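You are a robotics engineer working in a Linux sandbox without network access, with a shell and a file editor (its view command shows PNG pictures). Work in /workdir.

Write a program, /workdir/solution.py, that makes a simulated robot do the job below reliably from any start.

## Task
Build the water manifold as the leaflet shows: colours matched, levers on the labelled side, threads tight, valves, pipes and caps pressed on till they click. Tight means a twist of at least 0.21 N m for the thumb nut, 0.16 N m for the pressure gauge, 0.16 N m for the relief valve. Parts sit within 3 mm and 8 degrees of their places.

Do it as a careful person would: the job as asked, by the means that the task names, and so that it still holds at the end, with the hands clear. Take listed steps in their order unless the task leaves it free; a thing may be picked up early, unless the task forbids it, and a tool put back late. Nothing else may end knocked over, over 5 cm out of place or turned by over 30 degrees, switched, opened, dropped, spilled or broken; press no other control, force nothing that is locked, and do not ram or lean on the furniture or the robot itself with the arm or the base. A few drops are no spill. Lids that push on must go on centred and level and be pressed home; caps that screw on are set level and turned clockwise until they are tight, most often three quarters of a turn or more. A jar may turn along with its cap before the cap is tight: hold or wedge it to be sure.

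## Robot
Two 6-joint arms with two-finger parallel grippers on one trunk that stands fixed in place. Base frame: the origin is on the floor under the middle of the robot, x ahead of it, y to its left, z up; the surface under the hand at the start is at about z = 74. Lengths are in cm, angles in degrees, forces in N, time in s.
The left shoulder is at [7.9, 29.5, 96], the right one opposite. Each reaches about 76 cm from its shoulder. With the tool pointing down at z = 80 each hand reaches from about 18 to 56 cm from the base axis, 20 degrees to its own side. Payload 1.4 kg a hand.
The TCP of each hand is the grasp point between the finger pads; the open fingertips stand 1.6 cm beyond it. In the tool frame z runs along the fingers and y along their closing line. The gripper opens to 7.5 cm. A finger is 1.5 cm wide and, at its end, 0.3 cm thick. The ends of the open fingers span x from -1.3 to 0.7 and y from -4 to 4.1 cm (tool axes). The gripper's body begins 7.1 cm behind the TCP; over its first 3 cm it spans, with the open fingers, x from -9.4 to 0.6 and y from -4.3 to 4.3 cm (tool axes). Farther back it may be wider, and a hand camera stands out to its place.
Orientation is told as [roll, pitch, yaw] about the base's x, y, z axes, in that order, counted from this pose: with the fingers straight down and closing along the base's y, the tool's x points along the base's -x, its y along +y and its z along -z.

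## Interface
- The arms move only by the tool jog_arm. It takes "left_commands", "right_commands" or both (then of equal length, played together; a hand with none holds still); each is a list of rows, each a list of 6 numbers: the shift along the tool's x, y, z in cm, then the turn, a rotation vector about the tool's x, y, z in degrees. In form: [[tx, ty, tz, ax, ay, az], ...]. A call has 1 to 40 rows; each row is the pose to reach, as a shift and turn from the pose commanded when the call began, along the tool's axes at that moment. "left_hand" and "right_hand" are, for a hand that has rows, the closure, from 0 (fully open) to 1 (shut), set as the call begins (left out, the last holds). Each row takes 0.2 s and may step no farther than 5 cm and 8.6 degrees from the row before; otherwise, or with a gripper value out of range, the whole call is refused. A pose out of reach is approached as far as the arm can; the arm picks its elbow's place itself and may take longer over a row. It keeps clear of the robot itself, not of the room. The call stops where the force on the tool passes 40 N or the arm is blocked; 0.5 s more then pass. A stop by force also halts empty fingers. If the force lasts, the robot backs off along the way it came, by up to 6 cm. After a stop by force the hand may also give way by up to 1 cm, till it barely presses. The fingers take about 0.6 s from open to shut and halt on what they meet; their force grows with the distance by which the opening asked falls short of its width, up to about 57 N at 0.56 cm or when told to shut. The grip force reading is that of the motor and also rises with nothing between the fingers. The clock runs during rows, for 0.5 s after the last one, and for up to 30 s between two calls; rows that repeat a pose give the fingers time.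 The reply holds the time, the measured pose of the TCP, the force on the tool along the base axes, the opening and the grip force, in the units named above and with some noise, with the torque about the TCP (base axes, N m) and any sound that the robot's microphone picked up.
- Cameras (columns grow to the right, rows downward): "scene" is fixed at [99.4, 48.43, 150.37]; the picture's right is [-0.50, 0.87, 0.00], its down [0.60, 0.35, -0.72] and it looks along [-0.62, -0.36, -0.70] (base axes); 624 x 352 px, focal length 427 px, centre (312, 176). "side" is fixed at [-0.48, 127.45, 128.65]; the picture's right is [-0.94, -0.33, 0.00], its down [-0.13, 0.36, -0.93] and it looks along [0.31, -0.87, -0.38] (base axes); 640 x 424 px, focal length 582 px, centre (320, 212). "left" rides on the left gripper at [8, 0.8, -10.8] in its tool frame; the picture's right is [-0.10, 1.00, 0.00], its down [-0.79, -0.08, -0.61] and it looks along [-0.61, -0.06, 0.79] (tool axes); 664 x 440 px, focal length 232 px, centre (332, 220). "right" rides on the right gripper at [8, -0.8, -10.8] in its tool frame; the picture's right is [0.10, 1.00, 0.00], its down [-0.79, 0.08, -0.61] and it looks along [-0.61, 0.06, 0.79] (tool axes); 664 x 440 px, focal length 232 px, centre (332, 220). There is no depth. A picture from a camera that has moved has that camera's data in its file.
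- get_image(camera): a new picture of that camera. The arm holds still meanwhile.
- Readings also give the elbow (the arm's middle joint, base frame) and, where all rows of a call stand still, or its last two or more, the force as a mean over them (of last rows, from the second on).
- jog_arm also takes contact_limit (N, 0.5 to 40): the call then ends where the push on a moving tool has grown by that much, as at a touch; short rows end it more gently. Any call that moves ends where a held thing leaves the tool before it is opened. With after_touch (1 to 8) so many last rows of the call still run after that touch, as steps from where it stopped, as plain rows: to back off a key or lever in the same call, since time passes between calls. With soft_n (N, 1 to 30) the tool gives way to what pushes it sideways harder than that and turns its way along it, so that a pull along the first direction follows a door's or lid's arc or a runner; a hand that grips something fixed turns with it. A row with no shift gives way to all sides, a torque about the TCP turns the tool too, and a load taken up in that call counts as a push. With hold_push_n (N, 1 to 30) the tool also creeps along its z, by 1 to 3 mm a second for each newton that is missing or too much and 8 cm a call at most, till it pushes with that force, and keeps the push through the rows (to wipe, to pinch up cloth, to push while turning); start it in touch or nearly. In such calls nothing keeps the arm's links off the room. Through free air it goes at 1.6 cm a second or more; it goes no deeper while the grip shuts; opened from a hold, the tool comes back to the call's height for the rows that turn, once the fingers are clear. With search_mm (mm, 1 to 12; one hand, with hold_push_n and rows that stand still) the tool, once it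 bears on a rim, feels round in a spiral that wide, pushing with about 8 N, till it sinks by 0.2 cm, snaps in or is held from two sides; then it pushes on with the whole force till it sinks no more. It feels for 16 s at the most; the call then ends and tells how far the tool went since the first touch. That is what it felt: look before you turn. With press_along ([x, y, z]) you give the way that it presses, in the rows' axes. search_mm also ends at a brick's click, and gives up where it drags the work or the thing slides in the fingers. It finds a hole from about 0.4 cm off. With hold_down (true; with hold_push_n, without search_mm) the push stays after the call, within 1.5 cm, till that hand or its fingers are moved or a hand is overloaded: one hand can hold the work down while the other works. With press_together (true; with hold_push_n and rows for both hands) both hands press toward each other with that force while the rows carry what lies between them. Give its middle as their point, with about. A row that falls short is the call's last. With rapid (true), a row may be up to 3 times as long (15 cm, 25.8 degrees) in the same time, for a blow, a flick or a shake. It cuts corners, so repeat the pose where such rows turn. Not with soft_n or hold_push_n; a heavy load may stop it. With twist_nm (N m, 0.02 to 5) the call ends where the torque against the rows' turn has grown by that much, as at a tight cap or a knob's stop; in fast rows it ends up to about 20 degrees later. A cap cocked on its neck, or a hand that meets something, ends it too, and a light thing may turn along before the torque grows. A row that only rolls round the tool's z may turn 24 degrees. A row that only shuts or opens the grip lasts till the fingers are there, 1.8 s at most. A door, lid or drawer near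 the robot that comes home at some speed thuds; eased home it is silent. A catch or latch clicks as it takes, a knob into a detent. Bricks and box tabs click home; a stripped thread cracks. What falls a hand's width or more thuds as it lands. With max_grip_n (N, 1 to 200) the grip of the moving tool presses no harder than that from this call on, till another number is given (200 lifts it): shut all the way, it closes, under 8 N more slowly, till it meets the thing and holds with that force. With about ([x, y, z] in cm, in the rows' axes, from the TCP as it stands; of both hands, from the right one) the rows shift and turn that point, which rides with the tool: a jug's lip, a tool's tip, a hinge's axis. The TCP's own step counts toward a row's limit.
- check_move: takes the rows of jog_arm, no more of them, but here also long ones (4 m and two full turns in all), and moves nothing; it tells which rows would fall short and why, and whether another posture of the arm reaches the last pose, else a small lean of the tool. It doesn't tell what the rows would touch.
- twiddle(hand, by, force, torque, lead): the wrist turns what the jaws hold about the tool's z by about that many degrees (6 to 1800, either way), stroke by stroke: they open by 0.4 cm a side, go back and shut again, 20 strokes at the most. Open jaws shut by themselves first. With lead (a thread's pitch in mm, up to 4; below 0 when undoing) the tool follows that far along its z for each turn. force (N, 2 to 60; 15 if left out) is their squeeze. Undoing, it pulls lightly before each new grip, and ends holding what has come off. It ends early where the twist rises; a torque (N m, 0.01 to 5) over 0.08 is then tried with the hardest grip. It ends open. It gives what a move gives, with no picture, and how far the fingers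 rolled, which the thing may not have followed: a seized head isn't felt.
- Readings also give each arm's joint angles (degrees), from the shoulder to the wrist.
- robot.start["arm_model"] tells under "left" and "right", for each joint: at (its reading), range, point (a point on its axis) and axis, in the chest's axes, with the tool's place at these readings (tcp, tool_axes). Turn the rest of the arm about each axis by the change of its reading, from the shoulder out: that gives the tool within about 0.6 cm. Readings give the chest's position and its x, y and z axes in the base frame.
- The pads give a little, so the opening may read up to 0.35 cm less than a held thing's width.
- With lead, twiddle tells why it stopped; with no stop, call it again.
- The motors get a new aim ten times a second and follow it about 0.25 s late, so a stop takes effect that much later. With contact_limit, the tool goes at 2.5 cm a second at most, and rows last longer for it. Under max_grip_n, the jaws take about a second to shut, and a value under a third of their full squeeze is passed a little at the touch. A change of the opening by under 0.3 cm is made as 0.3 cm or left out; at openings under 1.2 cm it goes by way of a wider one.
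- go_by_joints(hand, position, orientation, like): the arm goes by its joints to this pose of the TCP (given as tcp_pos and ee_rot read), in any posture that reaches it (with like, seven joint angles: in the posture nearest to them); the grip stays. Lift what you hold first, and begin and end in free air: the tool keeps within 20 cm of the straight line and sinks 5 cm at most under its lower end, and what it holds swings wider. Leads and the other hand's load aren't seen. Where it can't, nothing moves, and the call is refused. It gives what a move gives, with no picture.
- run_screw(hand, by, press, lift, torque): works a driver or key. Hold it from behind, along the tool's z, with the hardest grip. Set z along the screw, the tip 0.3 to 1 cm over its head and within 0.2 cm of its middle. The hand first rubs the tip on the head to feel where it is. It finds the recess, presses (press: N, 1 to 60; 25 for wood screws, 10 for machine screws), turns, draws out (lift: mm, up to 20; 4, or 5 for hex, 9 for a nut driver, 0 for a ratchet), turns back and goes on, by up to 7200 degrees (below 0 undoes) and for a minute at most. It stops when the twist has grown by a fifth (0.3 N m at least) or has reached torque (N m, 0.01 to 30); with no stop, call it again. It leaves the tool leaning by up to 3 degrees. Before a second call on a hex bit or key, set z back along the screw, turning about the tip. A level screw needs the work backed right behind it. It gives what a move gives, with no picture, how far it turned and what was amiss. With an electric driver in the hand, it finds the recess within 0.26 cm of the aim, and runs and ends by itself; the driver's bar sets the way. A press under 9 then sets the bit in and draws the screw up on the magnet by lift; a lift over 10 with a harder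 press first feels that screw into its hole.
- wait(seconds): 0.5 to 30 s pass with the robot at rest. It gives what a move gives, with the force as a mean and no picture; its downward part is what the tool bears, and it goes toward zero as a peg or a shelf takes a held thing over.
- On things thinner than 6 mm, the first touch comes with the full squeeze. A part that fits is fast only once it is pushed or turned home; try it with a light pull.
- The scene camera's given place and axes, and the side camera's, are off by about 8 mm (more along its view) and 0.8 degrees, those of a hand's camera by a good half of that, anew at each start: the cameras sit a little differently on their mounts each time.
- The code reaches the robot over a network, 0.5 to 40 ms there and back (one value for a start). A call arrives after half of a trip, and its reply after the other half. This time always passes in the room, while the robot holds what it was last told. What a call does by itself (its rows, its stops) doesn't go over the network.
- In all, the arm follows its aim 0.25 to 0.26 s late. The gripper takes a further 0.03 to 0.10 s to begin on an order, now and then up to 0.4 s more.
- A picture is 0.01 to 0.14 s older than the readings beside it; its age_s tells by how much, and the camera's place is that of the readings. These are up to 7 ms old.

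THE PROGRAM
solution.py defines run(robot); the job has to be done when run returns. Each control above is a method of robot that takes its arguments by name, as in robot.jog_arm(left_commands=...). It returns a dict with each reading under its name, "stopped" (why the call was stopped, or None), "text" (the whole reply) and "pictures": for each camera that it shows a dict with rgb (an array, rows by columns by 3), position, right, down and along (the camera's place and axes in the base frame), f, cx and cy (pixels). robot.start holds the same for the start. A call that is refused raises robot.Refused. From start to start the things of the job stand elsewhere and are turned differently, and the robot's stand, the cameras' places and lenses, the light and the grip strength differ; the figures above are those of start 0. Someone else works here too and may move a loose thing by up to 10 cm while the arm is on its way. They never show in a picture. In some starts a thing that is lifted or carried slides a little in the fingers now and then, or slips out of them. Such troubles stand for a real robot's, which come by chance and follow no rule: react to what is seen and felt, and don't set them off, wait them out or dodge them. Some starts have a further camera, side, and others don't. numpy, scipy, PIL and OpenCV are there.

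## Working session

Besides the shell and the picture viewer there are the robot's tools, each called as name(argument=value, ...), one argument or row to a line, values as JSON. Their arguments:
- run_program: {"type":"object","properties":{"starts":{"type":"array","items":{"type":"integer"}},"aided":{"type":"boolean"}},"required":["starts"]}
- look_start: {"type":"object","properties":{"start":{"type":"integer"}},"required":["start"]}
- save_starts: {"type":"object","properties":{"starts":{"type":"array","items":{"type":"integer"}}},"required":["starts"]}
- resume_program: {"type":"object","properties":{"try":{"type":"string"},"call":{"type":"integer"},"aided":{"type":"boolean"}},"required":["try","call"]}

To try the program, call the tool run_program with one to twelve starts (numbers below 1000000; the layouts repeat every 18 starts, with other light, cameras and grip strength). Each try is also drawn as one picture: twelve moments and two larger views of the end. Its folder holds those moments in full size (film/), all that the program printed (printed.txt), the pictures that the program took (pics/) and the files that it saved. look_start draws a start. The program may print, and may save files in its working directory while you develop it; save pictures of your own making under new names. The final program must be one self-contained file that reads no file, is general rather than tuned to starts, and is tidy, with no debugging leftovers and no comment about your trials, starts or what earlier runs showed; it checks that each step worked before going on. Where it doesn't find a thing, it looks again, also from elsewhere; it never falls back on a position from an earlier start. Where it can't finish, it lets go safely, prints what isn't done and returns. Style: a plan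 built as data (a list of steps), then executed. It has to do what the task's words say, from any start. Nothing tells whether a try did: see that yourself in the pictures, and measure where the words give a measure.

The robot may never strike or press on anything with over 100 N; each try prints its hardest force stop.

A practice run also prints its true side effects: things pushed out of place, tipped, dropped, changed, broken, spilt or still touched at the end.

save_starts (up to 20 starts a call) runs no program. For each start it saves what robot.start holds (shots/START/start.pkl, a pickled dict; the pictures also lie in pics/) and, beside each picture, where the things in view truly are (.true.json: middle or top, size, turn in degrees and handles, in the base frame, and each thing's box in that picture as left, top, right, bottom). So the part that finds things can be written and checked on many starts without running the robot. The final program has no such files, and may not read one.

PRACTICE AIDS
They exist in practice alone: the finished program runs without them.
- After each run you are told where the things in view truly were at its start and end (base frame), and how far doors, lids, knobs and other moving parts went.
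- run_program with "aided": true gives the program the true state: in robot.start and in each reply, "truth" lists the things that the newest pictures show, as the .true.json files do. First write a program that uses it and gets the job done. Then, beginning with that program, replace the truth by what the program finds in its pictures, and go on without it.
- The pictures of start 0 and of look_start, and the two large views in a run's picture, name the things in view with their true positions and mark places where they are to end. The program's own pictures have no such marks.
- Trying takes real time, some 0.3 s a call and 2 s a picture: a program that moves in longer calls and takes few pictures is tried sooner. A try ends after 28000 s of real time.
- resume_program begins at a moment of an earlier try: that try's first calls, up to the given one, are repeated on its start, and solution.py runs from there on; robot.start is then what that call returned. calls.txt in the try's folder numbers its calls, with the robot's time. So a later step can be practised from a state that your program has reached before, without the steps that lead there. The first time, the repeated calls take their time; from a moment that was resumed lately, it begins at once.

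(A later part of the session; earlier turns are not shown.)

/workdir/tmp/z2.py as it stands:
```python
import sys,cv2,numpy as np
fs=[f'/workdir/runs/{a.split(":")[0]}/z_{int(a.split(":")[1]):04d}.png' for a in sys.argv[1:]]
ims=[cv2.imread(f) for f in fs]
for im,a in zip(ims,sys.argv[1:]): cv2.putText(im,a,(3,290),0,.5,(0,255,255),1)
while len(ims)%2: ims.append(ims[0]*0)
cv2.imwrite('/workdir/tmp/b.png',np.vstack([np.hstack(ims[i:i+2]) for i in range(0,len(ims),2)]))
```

```bash
cd /workdir && cat src/90_job.py
```

```text
# ---------------------------------------------------------------- the job

@dataclass(eq=False)
class Fitting:
    """One part of the leaflet: what goes on what, how far along it and how high over its foot, and how it holds.

    Where the kind is given by colour, the label at the port decides.
    """
    name: str
    kind: object
    base: str
    along: float
    height: float
    joint: Loose
    port: int = None


@dataclass(eq=False)
class LeverCheck:
    """A look at a fitted valve's lever, which is set right if it is off by more than the tolerance."""
    name: str
    valve: Fitting
    tolerance: float


ENDS = [("inlet", 1), ("far", -1)]
SLEEVE_ON_STUD, BAR_ON_STUDS = Loose(rise=4.7, entry=0.6), Bridging(rise=2.5, entry=0.55)
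NUT_THREAD = Threaded(rise=2.08, entry=0.6, pitch=0.125, turns=6, twist=0.21, pace=8 * DEG)
STUB_THREAD = Threaded(rise=1.2, entry=0.3, pitch=0.2, turns=3, twist=0.16, pace=5 * DEG)
VALVE_FIT, CAP_FIT = Snapped(rise=1.5, entry=0.35), Snapped(rise=1.35, entry=0.35)
PIPE_FIT = Socketed(rise=1.55, entry=0.5)
VALVE_STEP = [Fitting(f"valve {k + 1}", VALVES, "bar", along, BAR_TOP, VALVE_FIT, k) for k, along in enumerate(PORTS)]

# The leaflet's steps in their order. The tasks within one step may be done in any order.
PLAN = [
    [Fitting(f"spacer at the {end} end", SPACER, "plate", k * STUD_SPAN, PLATE_TOP, SLEEVE_ON_STUD) for end, k in ENDS],
    [Fitting("bar", BAR, "plate", 0, PLATE_TOP + SPACER.height, BAR_ON_STUDS)],
    [Fitting(f"thumb nut at the {end} end", NUT, "plate", k * STUD_SPAN, PLATE_TOP + SPACER.height + TAB, NUT_THREAD)
     for end, k in ENDS],
    [Fitting("pressure gauge", GAUGE, "bar", STUB_SPAN, BAR_TOP, STUB_THREAD)],
    [Fitting("relief valve", RELIEF, "bar", -STUB_SPAN, BAR_TOP, STUB_THREAD)],
    VALVE_STEP,
    [LeverCheck(f"lever check at {valve.name}", valve, 4 * DEG) for valve in VALVE_STEP],
    [Fitting(f"pipe {k + 1}", PIPES, f"valve {k + 1}", 0, 3.45, PIPE_FIT, k) for k in range(len(PORTS))],
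    [Fitting(f"cap {k + 1}", CAP, f"pipe {k + 1}", 0, 5.55, CAP_FIT) for k in range(len(PORTS))],
    [LeverCheck(f"last lever check at {valve.name}", valve, 7 * DEG) for valve in VALVE_STEP],
]
ROUNDS, TRIES = 3, 4
FAULTS = (Trouble, ValueError, IndexError)


class Job:
    """Carries the plan out, and keeps track of what is where."""

    def __init__(self, robot):
        self.scene = Scene()
        self.arms = [Arm(robot, side, self.scene) for side in ("left", "right")]
        self.random = np.random.default_rng(0)
        self.labels, self.tumbled, self.lost_at = None, False, None
        self.parts, self.done, self.fast, self.shunned = {}, set(), set(), {}

    def use(self, arm):
        """Makes room for one arm."""
        for other in self.arms:
            if other is not arm:
                park(other)
        return arm

    def nearer_arm(self, point):
        return min(self.arms, key=lambda arm: size(apply(arm.calibration.foot, arm.chain.points[0]) - point))

    def prepare(self):
        """Calibrates both arms and finds the parts."""
        for arm in self.arms:
            calibrate(self.use(arm), self.scene)
        place_trunk(self.arms, self.scene)
        for _ in range(2):
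            if self.scene.missing():
                self.survey(table_places(self.scene))

    def survey(self, places):
        """Looks over some places of the table: drops the parts that have gone from there and finds the missing ones."""
        scene, shots = self.scene, []
        scene.surveyed = False
        for arm in self.arms:
            own = places[arm.sign * (places[:, 1] - scene.plate[1, 3]) > -3]
            if len(own) > 0.15 * len(places):
                own = scan(self.use(arm), scene, own, self.random)
                if arm.sign not in scene.trays and (tray := search_tray(own, scene, arm.sign)) is not None:
                    scene.trays[arm.sign] = tray
                shots += own
        if shots and not scene.leaflet_seen and (foot := search_leaflet(shots, scene)) is not None:
            scene.leaflet, scene.leaflet_seen = leaflet_at(foot, 1.2), True
        for part in scene.parts:
            views = [] if part.mounted else best_shots(shots, part.centre, 2)
            if views and size(views[0].origin - part.centre) < 36:
                if part.edges < 0.5 and part.unsure or all(track([view], scene, part, 1.0) is False for view in views):
                    log('  stale', part.kind.name, part.centre)
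                    scene.forget(part)
        if shots and scene.missing():
            scene.parts += find_parts(shots, scene, places, self.tumbled)
        scene.surveyed = True
        log_survey(self, shots)

    def loose_part(self, kind, goal, rank=0):
        """The loose part of a kind that is nearest to its goal, or the next by rank. Looks for one if none is known."""
        scene, places = self.scene, table_places(self.scene)
        for radius in (13, np.inf, np.inf, None):
            parts = [part for part in scene.parts if part.kind is kind and not part.mounted]
            if self.lost_at is None and parts:
                return sorted(parts, key=lambda part: (part.edges < 0.4, size(part.centre - goal[:3, 3])))[rank % len(parts)]
            if radius is None:
                raise Trouble(f"no {kind.name} is to be seen")
            if self.lost_at is not None:
                places, self.lost_at = places[np.linalg.norm((places - self.lost_at)[:, :2], axis=1) < radius], None
            self.survey(places)
            self.tumbled |= kind in scene.missing()
            places = table_places(scene)

    def kind_for(self, fitting):
        if fitting.port is None:
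            return fitting.kind
        if self.labels is None:
            bar = self.parts["bar"]
            self.labels = read_labels(self.use(self.nearer_arm(bar.centre)), bar)
        return fitting.kind[self.labels[fitting.port]]

    def place_for(self, fitting):
        """Where a fitting's part is to sit, upright, in the plate's axes."""
        base = np.eye(4) if fitting.base == "plate" else inverse(self.scene.plate) @ self.parts[fitting.base].frame
        mouth = apply(base, (0, fitting.along, fitting.height + fitting.joint.rise))
        return pose(mouth - Z * fitting.joint.rise, about(Z, heading(base)))

    def fetch(self, fitting, wanted, goal):
        """Takes a part in a grasp that serves at its goal, setting it down and taking it anew as often as needed."""
        shunned = self.shunned.setdefault(fitting.name, [])
        for _ in range(8):
            part = wanted
            try:
                if part.unsure:
                    examine(self.use(self.nearer_arm(part.centre)), part)
                if not part.mounted:
                    self.scene.ground(part)
                carry = plan_carry(self.arms, self.scene, part, goal, fitting.joint, shunned)
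                log_carry(fitting, carry.part, carry)
                arm, part = self.use(carry.arm), carry.part
                turned_anew = part.mounted and not part.kind.keyed
                part.frame = pose(part.frame[:3, 3], carry.end[:3, :3]) if turned_anew else carry.start
                shunned.append((arm, 0, part.frame @ carry.grasp.frame))
                reach_down(arm, part, carry.grasp)
            except (Gone, HemmedIn):
                if part.mounted:
                    find_plate(arm)
                if not part.mounted or len(shunned) > 2 and fitting.name not in self.fast:
                    self.lose(part, part.centre)
                raise
            if carry.shove:
                self.lose(part, part.centre)
                arm.check(arm.shift((carry.end - carry.start)[:3, 3], 0.5))
                raise Trouble(f"the {part.kind.name} had to be pushed into the open first")
            take_hold(arm, part, carry.grasp)
            shunned.pop()
            if not part.mounted:
                lift(arm)
                debug_drop(arm)
            if carry.final:
                shunned.append((arm, 1, carry.end @ carry.grasp.frame))
                return carry
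            set_down(arm, carry.end)
        raise Trouble(f"the {wanted.kind.name} does not get nearer to its place")

    def fit(self, fitting, attempt):
        """Fetches a fitting's part, puts it on its mate, makes it fast and checks it."""
        scene, joint = self.scene, fitting.joint
        goal = self.place_for(fitting)
        debug_twist(self, fitting, goal)
        part = self.parts.get(fitting.name) or self.loose_part(self.kind_for(fitting), scene.plate @ goal, attempt // 2)
        carry = self.fetch(fitting, part, scene.plate @ goal)
        arm, place, fresh = carry.arm, inverse(scene.plate) @ carry.end, not part.mounted
        if fresh:
            part.clicked = False
            descent = self.enter(arm, place, joint)
            part.frame, part.mounted, self.parts[fitting.name] = arm.load, True, part
        else:
            squared = pose(arm.load[:3, 3], carry.end[:3, :3]) @ inverse(arm.hold)
            if not arm.line(squared, twist_nm=0.6)["stopped"] and part.kind.keyed:
                arm.settle(squared, 0.3, 0.3, 4)
            log('  squared', tw(squared, arm.tool), arm.moment, truth(arm))
            descent = Descent(arm, pose([*arm.load[:2, 3], carry.end[2, 3]], carry.end[:3, :3]), joint.rise)
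            descent.sink(0.8)
        fast = joint.fasten(arm, descent, fresh)
        let_go(arm)
        self.judge(fitting, part, place, fast, inspect(arm, part, place, fast))

    def judge(self, fitting, part, place, fast, miss):
        """Counts a fitting as done if it felt fast and looks right, or if it has felt fast twice."""
        if miss is None and not (fast and fitting.joint.felt):
            self.lose(part, part.centre)
            raise Trouble(f"the {part.kind.name} is not on its place")
        right = miss is None or looks_right(miss)
        if not (fast and (right or fitting.name in self.fast) or right and not fitting.joint.felt):
            self.fast |= {fitting.name} if fast else set()
            raise Trouble(f"the {part.kind.name} is not home yet")
        seat = self.scene.plate @ place
        part.frame = seat if miss is None else nudged(seat, miss * [0, 0, 1, 1, 1, 0])
        self.done.add(fitting.name)

    def check_lever(self, check, attempt):
        """Measures a valve's lever, and takes the valve again to turn it if it is off."""
        valve, place = self.parts[check.valve.name], self.place_for(check.valve)
        turn = lever_turn(self.use(self.nearer_arm(valve.centre)), valve, place, check.tolerance)
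        valve.frame = pose(valve.frame[:3, 3], about(Z, heading(self.scene.plate @ place) + turn))
        if abs(turn) > min(check.tolerance + attempt * DEG, 7 * DEG):
            self.fast.add(check.valve.name)
            self.fit(check.valve, attempt)
            raise Trouble(f"the {valve.kind.name} had to be turned by {turn / DEG:.0f} degrees")
        self.done.add(check.name)

    def enter(self, arm, place, joint):
        """Brings the held part to its mate and feels it in."""
        for stride in (0.085, 0.15, 0.11):
            descent = Descent(arm, present(arm, place, joint.rise), joint.rise)
            descent.approach()
            if descent.feel_in(joint.entry, joint.hop, stride):
                descent.sink(0.8)
                if descent.is_in(joint.proud):
                    return descent
            arm.check(arm.shift(Z * (joint.rise + 3 - descent.height), 1.0))
        raise Trouble(f"the {arm.held.kind.name} does not find its way in")

    def lose(self, part, near):
        """Notes that a part has to be looked for."""
        self.scene.forget(part)
        self.parts = {name: other for name, other in self.parts.items() if other is not part}
        self.fast &= set(self.parts)
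        self.lost_at = near if part.edges > 0.3 else None

    def recover(self):
        """Brings the hands back to being empty and clear, whatever has gone wrong."""
        for arm in self.arms:
            if arm.held and arm.held.mounted:
                let_go(arm)
            elif arm.emptied:
                self.lose(arm.held, arm.tool[:3, 3])
                arm.held, self.tumbled = None, True
            elif arm.held:
                part = arm.held
                arm.shift(3 * self.scene.way_up(arm.tool), 1.0)
                set_down(arm, plan_stop(self.arms, self.scene, arm))
                part.unsure |= self.tumbled and part.kind.squat
            if arm.gap_at(arm.joints, self.scene.obstacles(), OPEN) < CLEAR or arm.width < 1:
                arm.relax(min(arm.width + 1, OPEN))
                arm.shift(5 * self.scene.way_up(arm.tool), 1.0)

    def do(self, step):
        """Does the tasks of one step; one that keeps failing is tried again after the others."""
        building = isinstance(step[0], Fitting)
        for _, task, attempt in itertools.product(range(ROUNDS if building else 1), step, range(TRIES)):
            if task.name not in self.done:
                try:
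                    log_step(self, task)
                    (self.fit if building else self.check_lever)(task, attempt)
                except FAULTS as trouble:
                    print(f"{task.name}: {trouble}")
                    log_trouble(task, trouble)
                    self.tidy_up()
        if building and any(task.name not in self.done for task in step):
            raise Trouble("a step failed again and again")

    def tidy_up(self):
        for _ in range(3):
            try:
                return self.recover()
            except FAULTS as trouble:
                print(f"while clearing the hands: {trouble}")
                log_trouble(None, trouble)

    def finish(self):
        self.tidy_up()
        for arm in self.arms:
            try:
                park(arm)
            except FAULTS as trouble:
                print(trouble)


def run(robot):
    job = Job(robot)
    try:
        job.prepare()
        for step in PLAN:
            job.do(step)
    except FAULTS as trouble:
        print(f"Giving up: {trouble}")
    job.finish()
    left = [task.name for step in PLAN for task in step if task.name not in job.done]
    print(f"Not done: {', '.join(left)}" if left else "The manifold is built.")
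```

```bash
cd /workdir && W=170 ./lg 034_start124 679 1105 "track\|rivals" | awk '/stroke|step/{c++; if(c>3 && c%8) next} !/stroke|step/{c=0} {print}' | head -120
```

```text
[679] held 102 0.63 [-0.05 -0.06 -0.03 -0.01 0. 0.02] | other 61 [-0.12 7.93 -0.01 0.44 0.02 0.09] 4.4
[679] mount 173 259 [-0.52 0.68 0.07 0.1 -0.04 -0.03]
[681] step [0. 0.] [-0.01 0.41 0.33 -0.02 -0.05 1.66] push -0.42 F[1. 2. -1.] 
[682] step [0. 0.] [-0.1 0.44 0.34 -0.02 -0.11 1.43] push 0.07 F[-2. -2. 1.] 
[683] step [0. 0.] [-0.11 0.43 0.26 -0.01 -0.11 1.41] push 0.28 F[0. -0. 1.] 
[688] step [0. 0.] [-0.01 0.41 0.05 0.04 -0.03 1.39] push 0.7 F[-3. -3. 1.] 
[696] step [-0.11 -0.08] [1.33 -0.77 0.04 -0.09 -0.07 1.42] push 0.7 F[5. 5. 4.] 
[704] step [-0.01 0.19] [0.32 0.14 0.1 0.15 0.17 1.42] push 0.69 F[2. 3. 2.] 
[712] sink [1.03 -0.71 -0.08 -0.28 -0.01 0.77] push 0.78 F[4. 4. 5.] 
[713] sink [1.03 -0.71 -0.08 -0.3 0.01 0.77] push 0.8 F[4. 3. 4.] 
[714] sink [1.03 -0.71 -0.08 -0.31 0.02 0.77] push 0.8 F[5. 4. 4.] 
[714] is in? [1.03 -0.71 -0.08 -0.31 0.02 0.77]
[715] screw from -45 to 90 opening 6.1 height 0.77
[716] stroke 90 [0.01 -1.41 1.65 0.04 0.03 0.07] [-0.64 0.2 0.12] 4.4 F[8. 10. 1.] None 
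[718] TROUBLE pressure gauge the fingers lost the pressure gauge 
[721] checkpoint == pressure gauge sim 1177.9
[721] carry pressure gauge [40.02 9.75 82.75] 1.0 l w4.55 -5>-5
[731] down [0.06 0.02 -0.51 -0.05 0. 0.07] open 7.16 F[2. -1. 2.]
[732] shut 4.45 4.55 [-0.06 -0.06 -0.22 -0.01 0.02 0.12]
[733] squared [0.07 0.08 0.39 -0.01 -0.01 0.01] [-0.31 -0.15 -0.03] 
[734] sink [0.04 -0.02 0.42 0.05 -0.02 0.69] push 0.73 F[1. 0. 6.] 
[735] sink [0.04 -0.02 0.42 0.05 -0.02 0.69] push 0.8 F[1. 0. 7.] 
[736] screw from -50 to 100 opening 6.15 height 0.69
[749] tighten [-0.02 -0.02 -0.04 -0.09 -0.03 0. 0.04 0.02 0. 0.01 0.01] friction 0.08 [0.5 0.87 1.63 -0.3 0.1 -0.24] 
[750] stroke 150 [1.05 -0.52 1.75 0.29 0.33 -0.16] [-0.03 -0.7 0.06] 4.45 F[3. -3. 0.] None 
[752] stroke 300 [0.78 -0.41 1.86 0.23 0.19 -0.04] [-0.14 -0.69 0.06] 4.5 F[1. -0. -1.] None 
[754] stroke 450 [0.95 -0.27 2.04 0.25 0.34 -0.05] [-0.28 -0.79 0.08] 4.5 F[-6. 4. -1.] None 
[762] !! left stopped in row 23 (left hand): the torque grew by the amount asked [-2.1 1.8 -0.8]
[762] stroke 995 [1.11 0.16 -0. -0.06 0.29 0.04] [-0.06 -0.12 -0.23] 4.47 F[-2. 2. -1.] 45 
[770] tighten [0.14 0.21 0.24 0.25 0.36 0.65] friction 0.06 [0.12 0.55 4.8 -0.17 -0.11 -0.02] 
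[775] inspect [113, 114, 36] 167 [0.28 -0.74 -0. -0.02 -0.01 0.1 ] 
[775] checkpoint == relief valve sim 1305.6
[775] carry relief valve [24.28 -35.62 75.87] 0.11 r w2.75 -34>50 stop[33. -31.]u
[787] held up [-0.9 2.3 18.2] [-0.22 -0. -0.36]
[788] down [0.36 -0.66 -2.1 -0.32 0.18 -0.48] open 5.36 F[-0. 1. 4.]
[788] TROUBLE relief valve the fingers do not get down to the relief valve 
[790] checkpoint == relief valve sim 1328.4
[790] back out 1 [0. 0. 1.] 0.03
[800] found relief valve [23.79 -35.46 75.67] 0.11 0.88 0.78
[800] examined relief valve [23.79 -35.46 75.67] tilt 84 0.78 
[800] carry relief valve [23.79 -35.46 75.7 ] 0.11 r w2.75 24>-60 stop[33. -31.]u
[812] down [0.26 -0.19 -0.26 0.01 -0.05 -0.02] open 5.36 F[-1. 0. -1.]
[813] shut 2.8 2.75 [0.78 -0.6 0.05 0.34 0.16 -0.14]
[817] held 92 0.72 [0.15 0.4 -0.03 0.22 -0.03 -0.03] | other 100 [-0.2 -0.24 0.14 0.16 0. 0.26] 2.65
[821] held 63 0.49 [-0.21 0.11 -0.09 0. 0.01 0.01] | other 65 [0.24 13.12 -0.26 0.29 -0.02 -0.38] 2.65
[824] step [0. 0.] [0.13 0.32 0.09 -0.1 -0.07 0.46] push -0.48 F[-0. -2. 1.] 
[825] step [0. 0.] [-0.02 0.43 0.12 -0.14 -0.04 0.16] push 0.0 F[-2. -2. 1.] 
[826] step [0. 0.] [-0.37 0.59 0.45 0. -0.06 0.17] push 0.3 F[-2. -0. 2.] 
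[828] sink [-0.79 0.56 0.61 0.01 -0.14 0.16] push 0.5 F[-1. -1. 2.] 
[831] carry relief valve [32.66 -31.57 77.19] 1.0 r w2.75 0>0
[840] down [-0.1 -0. -0.53 0.04 0.01 -0.03] open 5.36 F[0. -1. 1.]
[841] shut 2.7 2.75 [0. -0. -0.37 0. 0.03 0.02]
[845] held 5 0.06 [0.1 0.14 -0.02 0.04 -0.01 0.01] | other 45 [0.13 -2.56 -0.01 0.17 -0.01 0.57] 2.67
[848] held 39 0.46 [0.05 -0.25 -0.02 -0.02 -0.01 0.01] | other 35 [-0.06 -11.02 -0.04 -1.09 0.01 0.56] 2.67
[848] mount 241 305 [0.1 0.1 -0.16 0.01 -0.13 0.13]
[853] held 34 0.4 [-0.06 -0.08 0.03 -0.01 0.01 0.01] | other 42 [0.06 -8.23 -0.03 -0.97 -0. 0.73] 2.67
[853] mount 241 305 [0.19 0.11 -0.11 -0.03 -0.08 0.12]
[854] step [0. 0.] [-0.18 0.33 0.49 -0.02 -0.07 1.71] push -0.41 F[-2. -1. -1.] 
[855] step [0. 0.] [-0.04 0.34 0.48 0.03 0.02 1.51] push 0.1 F[0. 0. -1.] 
[856] step [0. 0.] [-0.33 0.61 0.28 -0.16 -0.13 1.38] push 0.17 F[2. 2. 4.] 
[861] step [0. 0.] [-0.98 1.5 0.06 -0.16 -0.15 1.37] push 0.71 F[-4. -2. 3.] 
[869] step [-0.13 0.01] [-3.93 5.3 -0.39 -0.41 -0.24 1.41] push 0.72 F[0. 0. 3.] 
[877] step [0.07 0.17] [-7.04 9.77 -0.55 -0.49 -0.33 1.5 ] push 0.72 F[-11. -8. 3.] 
[882] held 31 0.37 [-0.34 -0.34 -0.04 0.01 0.03 0.03] | other 39 [-0.2 -9.71 0.06 -0.96 0.03 0.6 ] 2.7
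[882] mount 57 486 [0.22 -0.19 -0.24 0.11 -0.08 0.2 ]
[885] plate 81 0.46 [0. -0.01 0.05 -0.11 -0. 0.01]
[885] plate 31 0.16 [-0.01 0. 1.41 -3.26 1.86 -0.01]
[888] plate 0 0.0 [0. 0. 0. 0. 0. 0.]
[891] plate 0 0.0 [0. 0. -0.73 0.26 -0.01 0. ]
[891] plate 81 0.75 [0.04 0.02 -7.7 -2.19 5.86 -0.16]
[894] held 32 0.35 [0.24 0.3 -0.2 0.16 -0.06 0.07] | other 37 [0.15 5.35 -0.22 0.51 -0.04 0.17] 2.6
[894] mount 121 283 [0.03 -0.07 -0.01 0.01 0.06 -0.06]
[899] held 37 0.41 [0.1 -0.07 -0.1 0. -0.02 0.02] | other 40 [-0.07 5.64 -0.03 0.28 0. 0.38] 2.6
[899] mount 126 313 [-0.03 0.06 -0.03 0. 0.05 -0.05]
[904] step [0. 0.] [-0.1 -0.11 -0.17 0.04 -0.04 2.1 ] push -0.23 F[-1. -1. -1.] 
[905] step [0. 0.] [0.08 -0.34 -0.24 0.18 0.08 1.94] push -0.08 F[-0. -0. 0.] 
[906] step [0. 0.] [-0.11 -0.11 -0.31 -0.02 -0.07 1.48] push -0.17 F[1. 1. 0.] 
[911] step [0. 0.] [-0.05 -0.19 -0.25 -0.01 0.01 1.41] push 0.7 F[3. 2. 3.] 
[919] step [-0.22 0.01] [-0.05 -0.19 -0.46 -0. 0.07 1.42] push 0.7 F[4. 3. 5.] 
[927] step [0.13 0.3 ] [-0.43 0.64 -0.36 0.1 -0.11 1.41] push 0.72 F[-1. -0. 2.] 
[935] step [-0.11 -0.39] [0.24 -1.22 -0.26 -0.27 -0.04 1.4 ] push 0.7 F[4. 4. 4.] 
[943] step [0.3 0.37] [-0.47 0.37 -0.47 0.6 0.14 1.36] push 0.68 F[-6. -5. 1.] 
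[951] step [-0.52 -0.08] [-0.09 -1.46 -0.27 -0.31 0.05 1.38] push 0.68 F[3. 0. 3.] 
[961] held 39 0.44 [0.08 0.03 -0.02 -0.01 -0.01 0. ] | other 39 [-0.24 4.98 -0.05 0.15 0.03 0.5 ] 2.6
[961] mount 123 309 [0.01 0.12 0.15 -0.03 0.02 -0.06]
[964] plate 75 0.77 [0. 0. -0.05 0.03 -0. 0. ]
[967] held 37 0.42 [0.09 -0.16 -0.06 -0.02 -0.01 0.01] | other 43 [-0.01 5.4 -0.05 0.26 -0. 0.35] 2.6
[967] mount 124 306 [0.01 0.07 0.15 -0.04 0.01 -0.09]
[972] held 34 0.39 [0.1 -0.2 -0.05 -0.03 -0.01 0.02] | other 43 [-0.01 5.55 0.01 0.27 0.01 0.34] 2.6
[972] mount 135 311 [0.21 0.03 0.06 -0.05 0.11 -0.05]
[974] step [0. 0.] [-0.06 0.09 0.13 0.04 -0.01 1.98] push -0.26 F[0. 0. 0.] 
[975] step [0. 0.] [-0.06 0.09 0.08 -0.02 -0.06 1.62] push -0.32 F[1. 1. 0.] 
[976] step [0. 0.] [-0.01 0.02 0.08 0.08 0.02 1.42] push 0.1 F[4. 2. -0.] 
[981] step [0. 0.] [0.42 -0.53 0.06 0.07 0.02 1.36] push 0.69 F[3. 2. 4.] 
[989] step [-0.16 0.01] [0.33 -0.6 -0.18 -0.17 0.04 1.34] push 0.66 F[2. 1. 4.] 
[997] step [0.1 0.22] [-0.85 1.11 -0.11 -0.02 -0.16 1.34] push 0.69 F[-3. -2. 3.] 
[1005] step [-0.08 -0.29] [-0.05 -0.76 -0.1 -0.05 0.07 1.38] push 0.74 F[6. 4. 6.] 
[1013] step [0.22 0.27] [-0.65 1.01 -0.21 0.16 -0.14 1.35] push 0.71 F[-1. -1. 2.] 
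[1021] step [-0.38 -0.06] [0.3 -1.37 -0.14 -0.15 0.12 1.37] push 0.71 F[4. 3. 4.] 
[1028] TROUBLE relief valve the relief valve does not find its way in 
[1032] held 32 0.36 [-0.21 -0.03 0. -0.01 0.02 0.01] | other 41 [-0.24 5.44 0.12 0.3 0.04 0.26] 2.6
[1042] step [0. 0.] [0. 1.71 0.05 -0.76 0.01 0.94] push -0.3 F[-1. 0. 14.] 
[1043] step [0. 0.] [0. 2.2 0.02 -0.81 -0.02 0.93] push -0.01 F[0. -1. 16.] 
[1044] step [0. 0.] [-0. 2.99 0.01 -0.86 -0.02 0.91] push 0.26 F[-2. -1. 17.] 
[1046] sink [-0. 3.48 0.02 -0.89 -0.08 0.89] push 0.49 F[-2. -0. 18.] 
[1047] sink [0. 3.68 -0.08 -0.89 -0.09 0.87] push 0.48 F[-2. 0. 19.] 
[1050] checkpoint == relief valve sim 1600.3
[1050] carry relief valve [32.12 -31.32 77.19] 1.0 r w2.75 0>0
[1060] down [0.08 0.25 -0.04 -0.04 -0.03 0.01] open 5.36 F[3. 0. -0.]
[1061] shut 2.65 2.75 [0.28 0.25 0.06 0.04 -0.08 0.1 ]
[1065] held 52 0.63 [0.2 0.08 -0.07 -0.03 -0.01 -0.03] | other 44 [0.26 0.03 -0.11 -0.26 -0.02 0.4 ] 2.65
[1068] held 79 0.98 [-0.02 -0.06 -0.04 -0.02 0.01 0.02] | other 45 [-0.08 -13.76 -0.01 -1.04 0.01 -0.11] 2.65
[1068] mount 99 310 [-0.01 0.1 0.3 0.07 0.14 -0.08]
[1071] plate 72 0.77 [-0. -0. 0.01 -0.03 0. -0. ]
[1074] held 71 0.88 [0.27 -0.1 -0.03 -0.02 -0.02 0.02] | other 56 [-0.05 -2.51 -0.07 -0.21 0.01 0.03] 2.65
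[1074] mount 105 285 [-0.24 0.31 0.33 0.13 0.12 -0.09]
[1079] held 69 0.85 [-0.19 -0.24 0.04 -0.02 0.02 0. ] | other 45 [-0.01 -13.04 0.01 -0.99 -0.01 -0.08] 2.65
[1079] mount 96 288 [-0.05 -0.02 0.13 0.13 0.09 0.11]
[1082] step [0. 0.] [-0.15 0.47 0.05 -0.12 -0.08 1.61] push -0.46 F[3. 2. -1.] 
[1083] step [0. 0.] [0.03 0.35 0.03 -0.06 -0.01 1.52] push 0.21 F[-2. -1. 1.] 
```

```bash
cd /workdir && W=150 ./lg 034_start124 1083 1810 "track\|rivals" | awk '/stroke|step|sink/{c++; if(c>2 && c%12) next} !/stroke|step|sink/{c=0} {print}' | head -150; ls runs/034_start124/z_08* runs/034_start124/z_10*
```

```text
[1083] step [0. 0.] [0.03 0.35 0.03 -0.06 -0.01 1.52] push 0.21 F[-2. -1. 1.] 
[1084] step [0. 0.] [0.29 0.03 -0.02 0.1 0.13 1.42] push 0.41 F[-2. -1. -1.] 
[1089] is in? [0.46 -0.2 -0.27 -0.05 -0.06 -0.04]
[1090] screw from -50 to 100 opening 4.35 height 0.0
[1091] stroke 100 [-0.12 -0.23 1.71 -0.15 0.02 0.03] [-0.03 0.08 0.03] 2.65 F[5. 2. 3.] None 
[1093] stroke 250 [-0.22 0.52 2.1 -0.44 0. -0.29] [-0.01 -0.03 0.07] 2.65 F[2. 1. -1.] None 
[1095] TROUBLE relief valve the fingers lost the relief valve 
[1098] checkpoint == relief valve sim 1674.4
[1098] carry relief valve [36.73 -6.79 82.66] 1.0 r w2.75 -5>-5
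[1104] plate 114 0.9 [-0.14 0.08 -0.09 0.14 -0.03 -0.14]
[1104] TROUBLE relief valve the relief valve is not where it was 
[1104] checkpoint == relief valve sim 1683.1
[1115] found relief valve [31.23 -18.36 75.38] 0.11 0.97 0.81
[1115] survey 3 missing [] trays {1: array([7.82, -3.69, 26.67]), -1: array([7.82, -3.19, -38.33])}
[1115] carry relief valve [31.23 -18.36 75.38] 0.11 l w2.75 -39>45 stop[28. 13.]u
[1131] down [-0.22 -0.02 -0.13 0. 0.05 -0.04] open 4.56 F[-1. 2. 1.]
[1132] shut 2.67 2.75 [-0.13 0.12 0.16 -0.02 0.11 -0.09]
[1136] held 29 0.46 [-0.03 -0.02 0.09 0.01 0. 0.02] | other 24 [-0.06 -4.18 0.06 -0.8 0.01 0.89] 2.67
[1139] held 45 0.73 [-0.03 0.14 0.04 0.02 -0. 0.04] | other 48 [0.01 2.31 -0.09 0.04 -0. 0.44] 2.67
[1143] step [0. 0.] [-0.2 0.26 0.16 -0.05 0.09 0.62] push -0.36 F[-0. 0. -1.] 
[1144] step [0. 0.] [-0.33 0.15 0.13 -0. 0.04 0.43] push 0.12 F[-2. 4. 1.] 
[1152] carry relief valve [28.43 12.87 76.79] 1.0 l w2.75 -15>-15
[1165] down [0.18 -0.13 -0.09 -0.04 -0.03 0.07] open 5.36 F[-1. 1. -0.]
[1166] shut 2.65 2.75 [-0.14 0.02 0.07 0.01 0.02 0.07]
[1170] held 60 0.59 [0.04 0.4 -0.04 -0.03 -0.01 -0.03] | other 58 [-0.03 1.69 -0.02 -0.05 -0.01 0.15] 2.65
[1173] held 65 0.64 [-0.29 0.62 0.08 0.05 0.03 -0.02] | other 65 [-0.26 0.93 0.13 0.06 0.03 0. ] 2.65
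[1173] mount 165 456 [0.01 0.16 0.07 -0.26 -0.07 0.14]
[1176] plate 121 0.72 [-0.28 0.09 0.22 -0.16 0.23 -0.08]
[1179] held 64 0.63 [-0.05 0.14 0.02 0.01 0. 0. ] | other 62 [-0.05 0.28 0.05 0. 0. 0.02] 2.65
[1179] mount 173 446 [0.12 0.12 -0.07 -0.1 0.03 0.16]
[1186] held 66 0.65 [-0.08 0.24 0.11 0.02 0.01 0. ] | other 60 [-0.06 1.49 0.18 -0.09 0. 0.34] 2.67
[1186] mount 166 441 [-0.03 -0.02 -0.17 -0.22 -0.36 0.23]
[1196] step [0. 0.] [-0.23 -0.25 -0.05 0.1 -0.02 2.06] push -0.21 F[-1. -1. 1.] 
[1197] step [0. 0.] [-0.04 -0.02 -0.01 -0.02 0.16 1.54] push -0.43 F[1. -1. 0.] 
[1203] is in? [-0.35 -0.32 0.08 0.13 0. -0.12]
[1204] screw from -50 to 100 opening 4.37 height 0.0
[1205] stroke 100 [0.15 -0.06 0.75 -0.02 -0.09 0.08] [-0.01 0.01 0.05] 2.67 F[0. -1. -2.] None 
[1207] TROUBLE relief valve the fingers lost the relief valve 
[1210] checkpoint == relief valve sim 1811.2
[1210] carry relief valve [36.56 -6.94 82.7 ] 1.0 r w2.75 -5>-5
[1217] plate 119 0.93 [-0.16 0.09 -0.2 0.17 -0.03 -0.15]
[1217] TROUBLE relief valve the relief valve is not where it was 
[1217] checkpoint == relief valve sim 1825.5
[1228] survey 3 missing ['relief valve'] trays {1: array([7.81, -3.71, 26.46]), -1: array([7.81, -3.21, -38.54])}
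[1288] stale white lever valve [42.72 22.73 77.04]
[1288] stale red lever valve [42.68 41.92 77.01]
[1288] stale blue lever valve [45.38 35.75 75.84]
[1288] found blue lever valve [45.35 40.28 75.76] -0.0 0.75 0.71
[1288] found red lever valve [43.77 46.77 76.61] 1.0 0.78 0.68
[1288] found white lever valve [42.89 27.38 77.03] 1.0 0.69 0.77
[1288] found relief valve [36.02 -12.85 76.8 ] -1.0 0.73 0.67
[1288] survey 18 missing [] trays {1: array([7.81, -3.71, 26.46]), -1: array([7.81, -3.21, -38.54])}
[1297] found relief valve [36.18 -12.9 76.81] -1.0 0.73 0.69
[1297] examined relief valve [36.18 -12.9 76.81] tilt 180 0.69 
[1297] plan failed: start [123 285] goal [161 208] stops 152 checked 65
[1297] carry relief valve [36.18 -12.9 76.81] -1.0 r w1.98 -5>-5 stop[33. -31.]
[1313] down [0.18 -0.34 0.05 0.06 -0.02 -0.02] open 5.36 F[-1. -0. -1.]
[1314] shut 2.08 1.98 [0.06 -0.16 0.08 0. -0.06 -0.03]
[1318] held 76 0.78 [-0.58 -0.24 0.08 -0.02 0. 0. ] | other 68 [-0.43 -0.19 -0.03 -0.23 0.02 0.54] 2.08
[1321] held 84 0.87 [-0.06 -0.06 0.03 -0. -0.01 -0. ] | other 84 [-0.1 -1.86 -0.18 0.21 -0.03 -0.23] 2.08
[1325] step [0. 0.] [-0.1 -0.04 0.24 0.06 -0.02 0.69] push -0.34 F[-1. -1. -0.] 
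[1326] step [0. 0.] [-0.09 -0.14 0.19 0. -0.02 0.54] push 0.15 F[-5. -0. -1.] 
[1335] carry relief valve [33.39 -31.12 77.19] -1.0 r w1.98 50>-46 stop[28. -1.]
[1352] down [-0.14 1.71 -0.04 -0.19 0.08 -0.28] open 4.56 F[-4. -1. 16.]
[1353] shut 2.05 1.98 [-1.39 -0.81 0.93 0.02 -0.06 0.44]
[1357] held 39 0.6 [-0.1 0.14 -0.28 -0.03 -0.01 0.01] | other 38 [-0.19 -0.27 -0.22 -0.1 -0.01 0.18] 2.05
[1360] held 26 0.4 [-0.1 -0.42 0.06 -0.07 0.02 -0.06] | other 22 [-0.05 14.59 0.16 -0.21 0.01 0.21] 2.08
[1364] step [0. 0.] [-0.45 0.12 0.25 -0. -0.01 0.55] push -0.42 F[1. -2. 1.] 
[1365] step [0. 0.] [-0.55 0.14 0.26 -0.03 -0.01 0.3 ] push 0.05 F[-0. 0. 1.] 
[1372] carry relief valve [28.51 1.68 75.3 ] 0.11 l w2.75 -39>45 stop[35. 31.]u
[1388] down [-0.17 -0.01 -0.05 -0.01 -0.02 0. ] open 5.36 F[3. -1. -1.]
[1389] shut 2.67 2.75 [-0.15 0.14 -0.18 -0.12 0.03 -0.02]
[1393] held 37 0.65 [-0.07 0.13 0.05 -0.03 0. -0.03] | other 27 [0.07 0.04 -0.06 -0.45 -0.01 0.74] 2.65
[1396] held 46 0.78 [0.04 0.08 0.07 0.02 -0.01 -0. ] | other 50 [0.02 4.97 -0. 0.32 -0. 0.31] 2.65
[1399] step [0. 0.] [0.43 -0.05 0.52 -0.12 0.08 0.38] push -0.49 F[-1. -1. 1.] 
[1400] step [0. 0.] [0.44 -0.04 0.52 -0.01 -0.01 0.11] push 0.03 F[-1. 0. 1.] 
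[1408] carry relief valve [35.31 30.63 77.19] 1.0 l w2.75 -15>-15
[1418] down [0.09 0.52 -0.13 -0.05 0.03 -0.01] open 5.36 F[1. 0. 0.]
[1419] shut 2.67 2.75 [-0.19 0.32 0.05 -0.01 -0. 0.04]
[1423] held 62 0.61 [-0.16 0.63 0.06 0.03 0.01 -0.01] | other 65 [-0.15 2.14 0.15 0.07 0.01 0.08] 2.67
[1426] held 74 0.73 [0.04 0.6 0.01 0.09 -0. 0.05] | other 16 [-0.37 -14.53 0.02 -1.05 0.04 0.74] 2.65
[1426] mount 135 343 [-0.04 0.8 0.04 -0.19 0.06 0.14]
[1429] plate 118 0.71 [-0.18 0.04 0.26 -0.15 0.02 -0.03]
[1432] held 73 0.71 [0.05 0.42 -0.01 0.01 -0. 0.02] | other 14 [-0.41 -14.14 0.06 -0.91 0.05 0.61] 2.65
[1432] mount 123 345 [-0.03 0.66 -0.23 -0.18 -0.04 0.19]
[1437] held 69 0.67 [0.14 0.06 -0.13 -0.01 -0.01 0.02] | other 14 [0. -35.41 -0.01 -3.03 0. 0.74] 2.65
[1437] mount 101 331 [0.1 0.13 -0.11 -0.16 0.02 0.29]
[1451] step [0. 0.] [-0.34 -0.18 0.19 0.04 -0.11 2.14] push -0.2 F[-0. 1. -0.] 
[1452] step [0. 0.] [-0.34 -0.18 0.25 0.06 -0.12 1.92] push -0.12 F[0. -0. -0.] 
[1459] is in? [-0.65 -0.42 0.13 0.12 -0.11 -0.16]
[1460] screw from -50 to 100 opening 4.35 height 0.0
[1461] stroke 100 [-0.28 0.31 0.94 -0.02 -0.1 0. ] [-0.01 -0.01 0.05] 2.65 F[-4. 4. -0.] None 
[1462] !! left None heard: thud [1.4 0.2 0.7]
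[1463] TROUBLE relief valve the fingers lost the relief valve 
[1466] checkpoint == relief valve sim 2164.8
[1466] carry relief valve [36.65 -6.68 82.72] 1.0 r w2.75 -5>-5
[1473] plate 114 0.9 [-0.13 0.08 -0.26 0.17 -0.03 -0.14]
[1473] TROUBLE relief valve the relief valve is not where it was 
[1473] checkpoint == relief valve sim 2179.3
[1484] found relief valve [34.37 -20.6 75.29] 0.11 0.65 0.44
[1484] survey 3 missing [] trays {1: array([7.81, -3.72, 26.48]), -1: array([7.81, -3.22, -38.52])}
[1493] found relief valve [34.89 -20. 75.2 ] 0.11 0.5 0.28
[1493] found relief valve [34.01 -20.37 76.21] -0.29 0.8 0.66
[1493] examined relief valve [34.01 -20.37 76.21] tilt 107 propped 0.66 
[1493] carry relief valve [34.01 -20.37 76.21] -0.29 r w2.75 6>-21 stop[28. -10.]
[1504] down [-0.3 -0.6 -0.2 0. 0.03 0.05] open 5.36 F[2. 0. -1.]
[1505] shut 2.7 2.75 [-0.2 -0.62 -0.04 0.09 0.09 0.16]
[1509] held 76 0.54 [0.16 0.37 0.08 0. 0.03 -0. ] | other 65 [-0.1 9.96 0.1 -0.08 0.02 -0.2 ] 2.7
[1512] held 70 0.5 [-0.2 0.1 -0.31 -0.01 -0.04 0.02] | other 71 [-0.11 14.64 -0.49 -0.1 -0.04 -0.28] 2.65
[1516] step [0. 0.] [-0.21 0.11 0.05 0.04 -0.01 0.68] push -0.33 F[-2. -1. -0.] 
[1517] step [0. 0.] [0.02 -0.03 -0.03 0.12 0.09 0.39] push 0.03 F[0. 0. 0.] 
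[1525] carry relief valve [27.31 -7.41 75.3 ] 0.11 r w2.75 29>-55 stop[28. 1.]u
[1534] down [-0.03 0.04 -0.58 0.04 0.04 0.02] open 5.36 F[-3. -6. 2.]
[1535] shut 2.65 2.75 [0.07 0.05 -0.49 0.01 0.01 0.04]
[1539] held 71 0.57 [-0.06 -0.05 0.24 -0.05 0.01 0.04] | other 98 [-0.07 -0.53 -0.02 -0.16 0.02 0.49] 2.65
[1542] held 70 0.57 [-0.12 0.09 -0.16 0.01 0. -0.06] | other 74 [-0.05 2.76 -0.06 0.11 0. -0.34] 2.65
[1547] step [0. 0.] [-0.29 0.14 0.1 0.07 0.13 0.72] push -0.14 F[-0. -2. 1.] 
[1548] step [0. 0.] [-0.29 0.14 0.07 0.06 0.1 0.48] push -0.08 F[-1. -0. -0.] 
[1557] carry relief valve [28.26 1.48 76.79] 1.0 r w2.75 0>0
[1567] down [-0.13 0.22 -0.11 -0.05 0.06 0. ] open 5.36 F[0. -0. 3.]
[1568] shut 2.7 2.75 [0.12 0.08 -0.05 -0.02 0.12 0.03]
[1572] held 70 0.86 [-1.01 0.33 0. -0.01 0.1 0.02] | other 73 [-1.01 1.54 -0.11 0.04 0.1 0.08] 2.7
[1575] held 63 0.78 [-0.45 0.01 -0. -0.01 0.03 0.02] | other 20 [0.04 -30.11 0. -2.35 0.01 -0.58] 2.7
[1575] mount 106 266 [-0.22 0.87 0.21 0.05 -0.11 -0.16]
[1578] plate 119 0.87 [-0.03 0.07 0.01 0.05 0.14 -0.15]
[1581] held 69 0.84 [-0.37 0.09 -0.08 0. 0.02 0.01] | other 21 [0.06 -30.06 -0.04 -2.36 0.01 -0.58] 2.7
[1581] mount 100 249 [-0.13 0.95 0.26 0.01 -0.05 -0.17]
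[1589] held 75 0.91 [-0.1 -0.23 -0.16 -0.02 -0. -0. ] | other 42 [-0.03 -13.93 -0.02 -1.03 0.02 -0.15] 2.7
[1589] mount 104 236 [-0.09 1.02 0.15 0.07 -0.07 -0.14]
[1592] step [0. 0.] [0.07 0.07 -0.01 0.01 0.03 2.13] push -0.24 F[-0. -0. 0.] 
[1593] step [0. 0.] [0.28 -0.16 -0.08 0.12 0.14 1.89] push -0.18 F[-3. -2. -1.] 
[1603] step [0.02 -0.06] [0.52 -0.48 -0.08 0.02 0. 1.37] push 0.69 F[3. 3. 7.] 
[1615] step [0.14 0.12] [1. -0.82 -0.06 0.06 -0.03 1.35] push 0.69 F[-2. -0. 5.] 
[1627] step [0.17 -0.17] [1.76 -1.57 0.25 0.01 -0.09 1.38] push 0.71 F[-0. 2. 5.] 
[1635] held 66 0.8 [0.19 0.03 0.03 -0. -0.02 0.01] | other 44 [-0.19 -13.74 -0.04 -1.01 0.02 -0.16] 2.7
[1635] is in? [0.58 -0.67 -0.2 0.08 -0.31 0.19]
[1636] screw from -45 to 100 opening 4.4 height 0.19
[1637] stroke 100 [-0.86 0.71 1.87 -0.59 -0.32 0.15] [0.03 0.02 0.04] 2.7 F[-0. -0. 1.] None 
[1639] TROUBLE relief valve the fingers lost the relief valve 
[1642] checkpoint == relief valve sim 2371.7
[1642] carry relief valve [37.05 -6.89 82.64] 1.0 r w2.75 -5>-5
[1648] plate 86 0.98 [0.04 -0.02 0.09 -0.05 1.2 0.03]
[1648] TROUBLE relief valve the relief valve is not where it was 
[1648] checkpoint == relief valve sim 2376.9
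[1659] found relief valve [36.3 -18.46 75.34] 0.11 0.72 0.68
[1659] survey 3 missing [] trays {1: array([7.71, -3.72, 25.13]), -1: array([7.71, -3.22, -39.87])}
[1668] found relief valve [36.46 -18.37 75.05] 0.11 0.79 0.63
[1668] examined relief valve [36.46 -18.37 75.05] tilt 84 0.63 
[1668] carry relief valve [36.46 -18.37 75.29] 0.11 r w2.75 1>1 stop[29. 5.]
[1676] down [-0.19 0.24 -0.43 -0.07 0. -0.05] open 5.36 F[-1. -0. 2.]
runs/034_start124/z_0800.png
runs/034_start124/z_0803.png
runs/034_start124/z_0821.png
runs/034_start124/z_0834.png
runs/034_start124/z_0845.png
runs/034_start124/z_0848.png
runs/034_start124/z_0853.png
runs/034_start124/z_0882.png
runs/034_start124/z_0894.png
runs/034_start124/z_0899.png
runs/034_start124/z_1032.png
runs/034_start124/z_1053.png
runs/034_start124/z_1079.png
```

```bash
cd /workdir && R=034_start124; ./py tmp/z2.py $R:845 $R:848 $R:853 $R:882 $R:899 $R:1079
```

```text
(no output)
```

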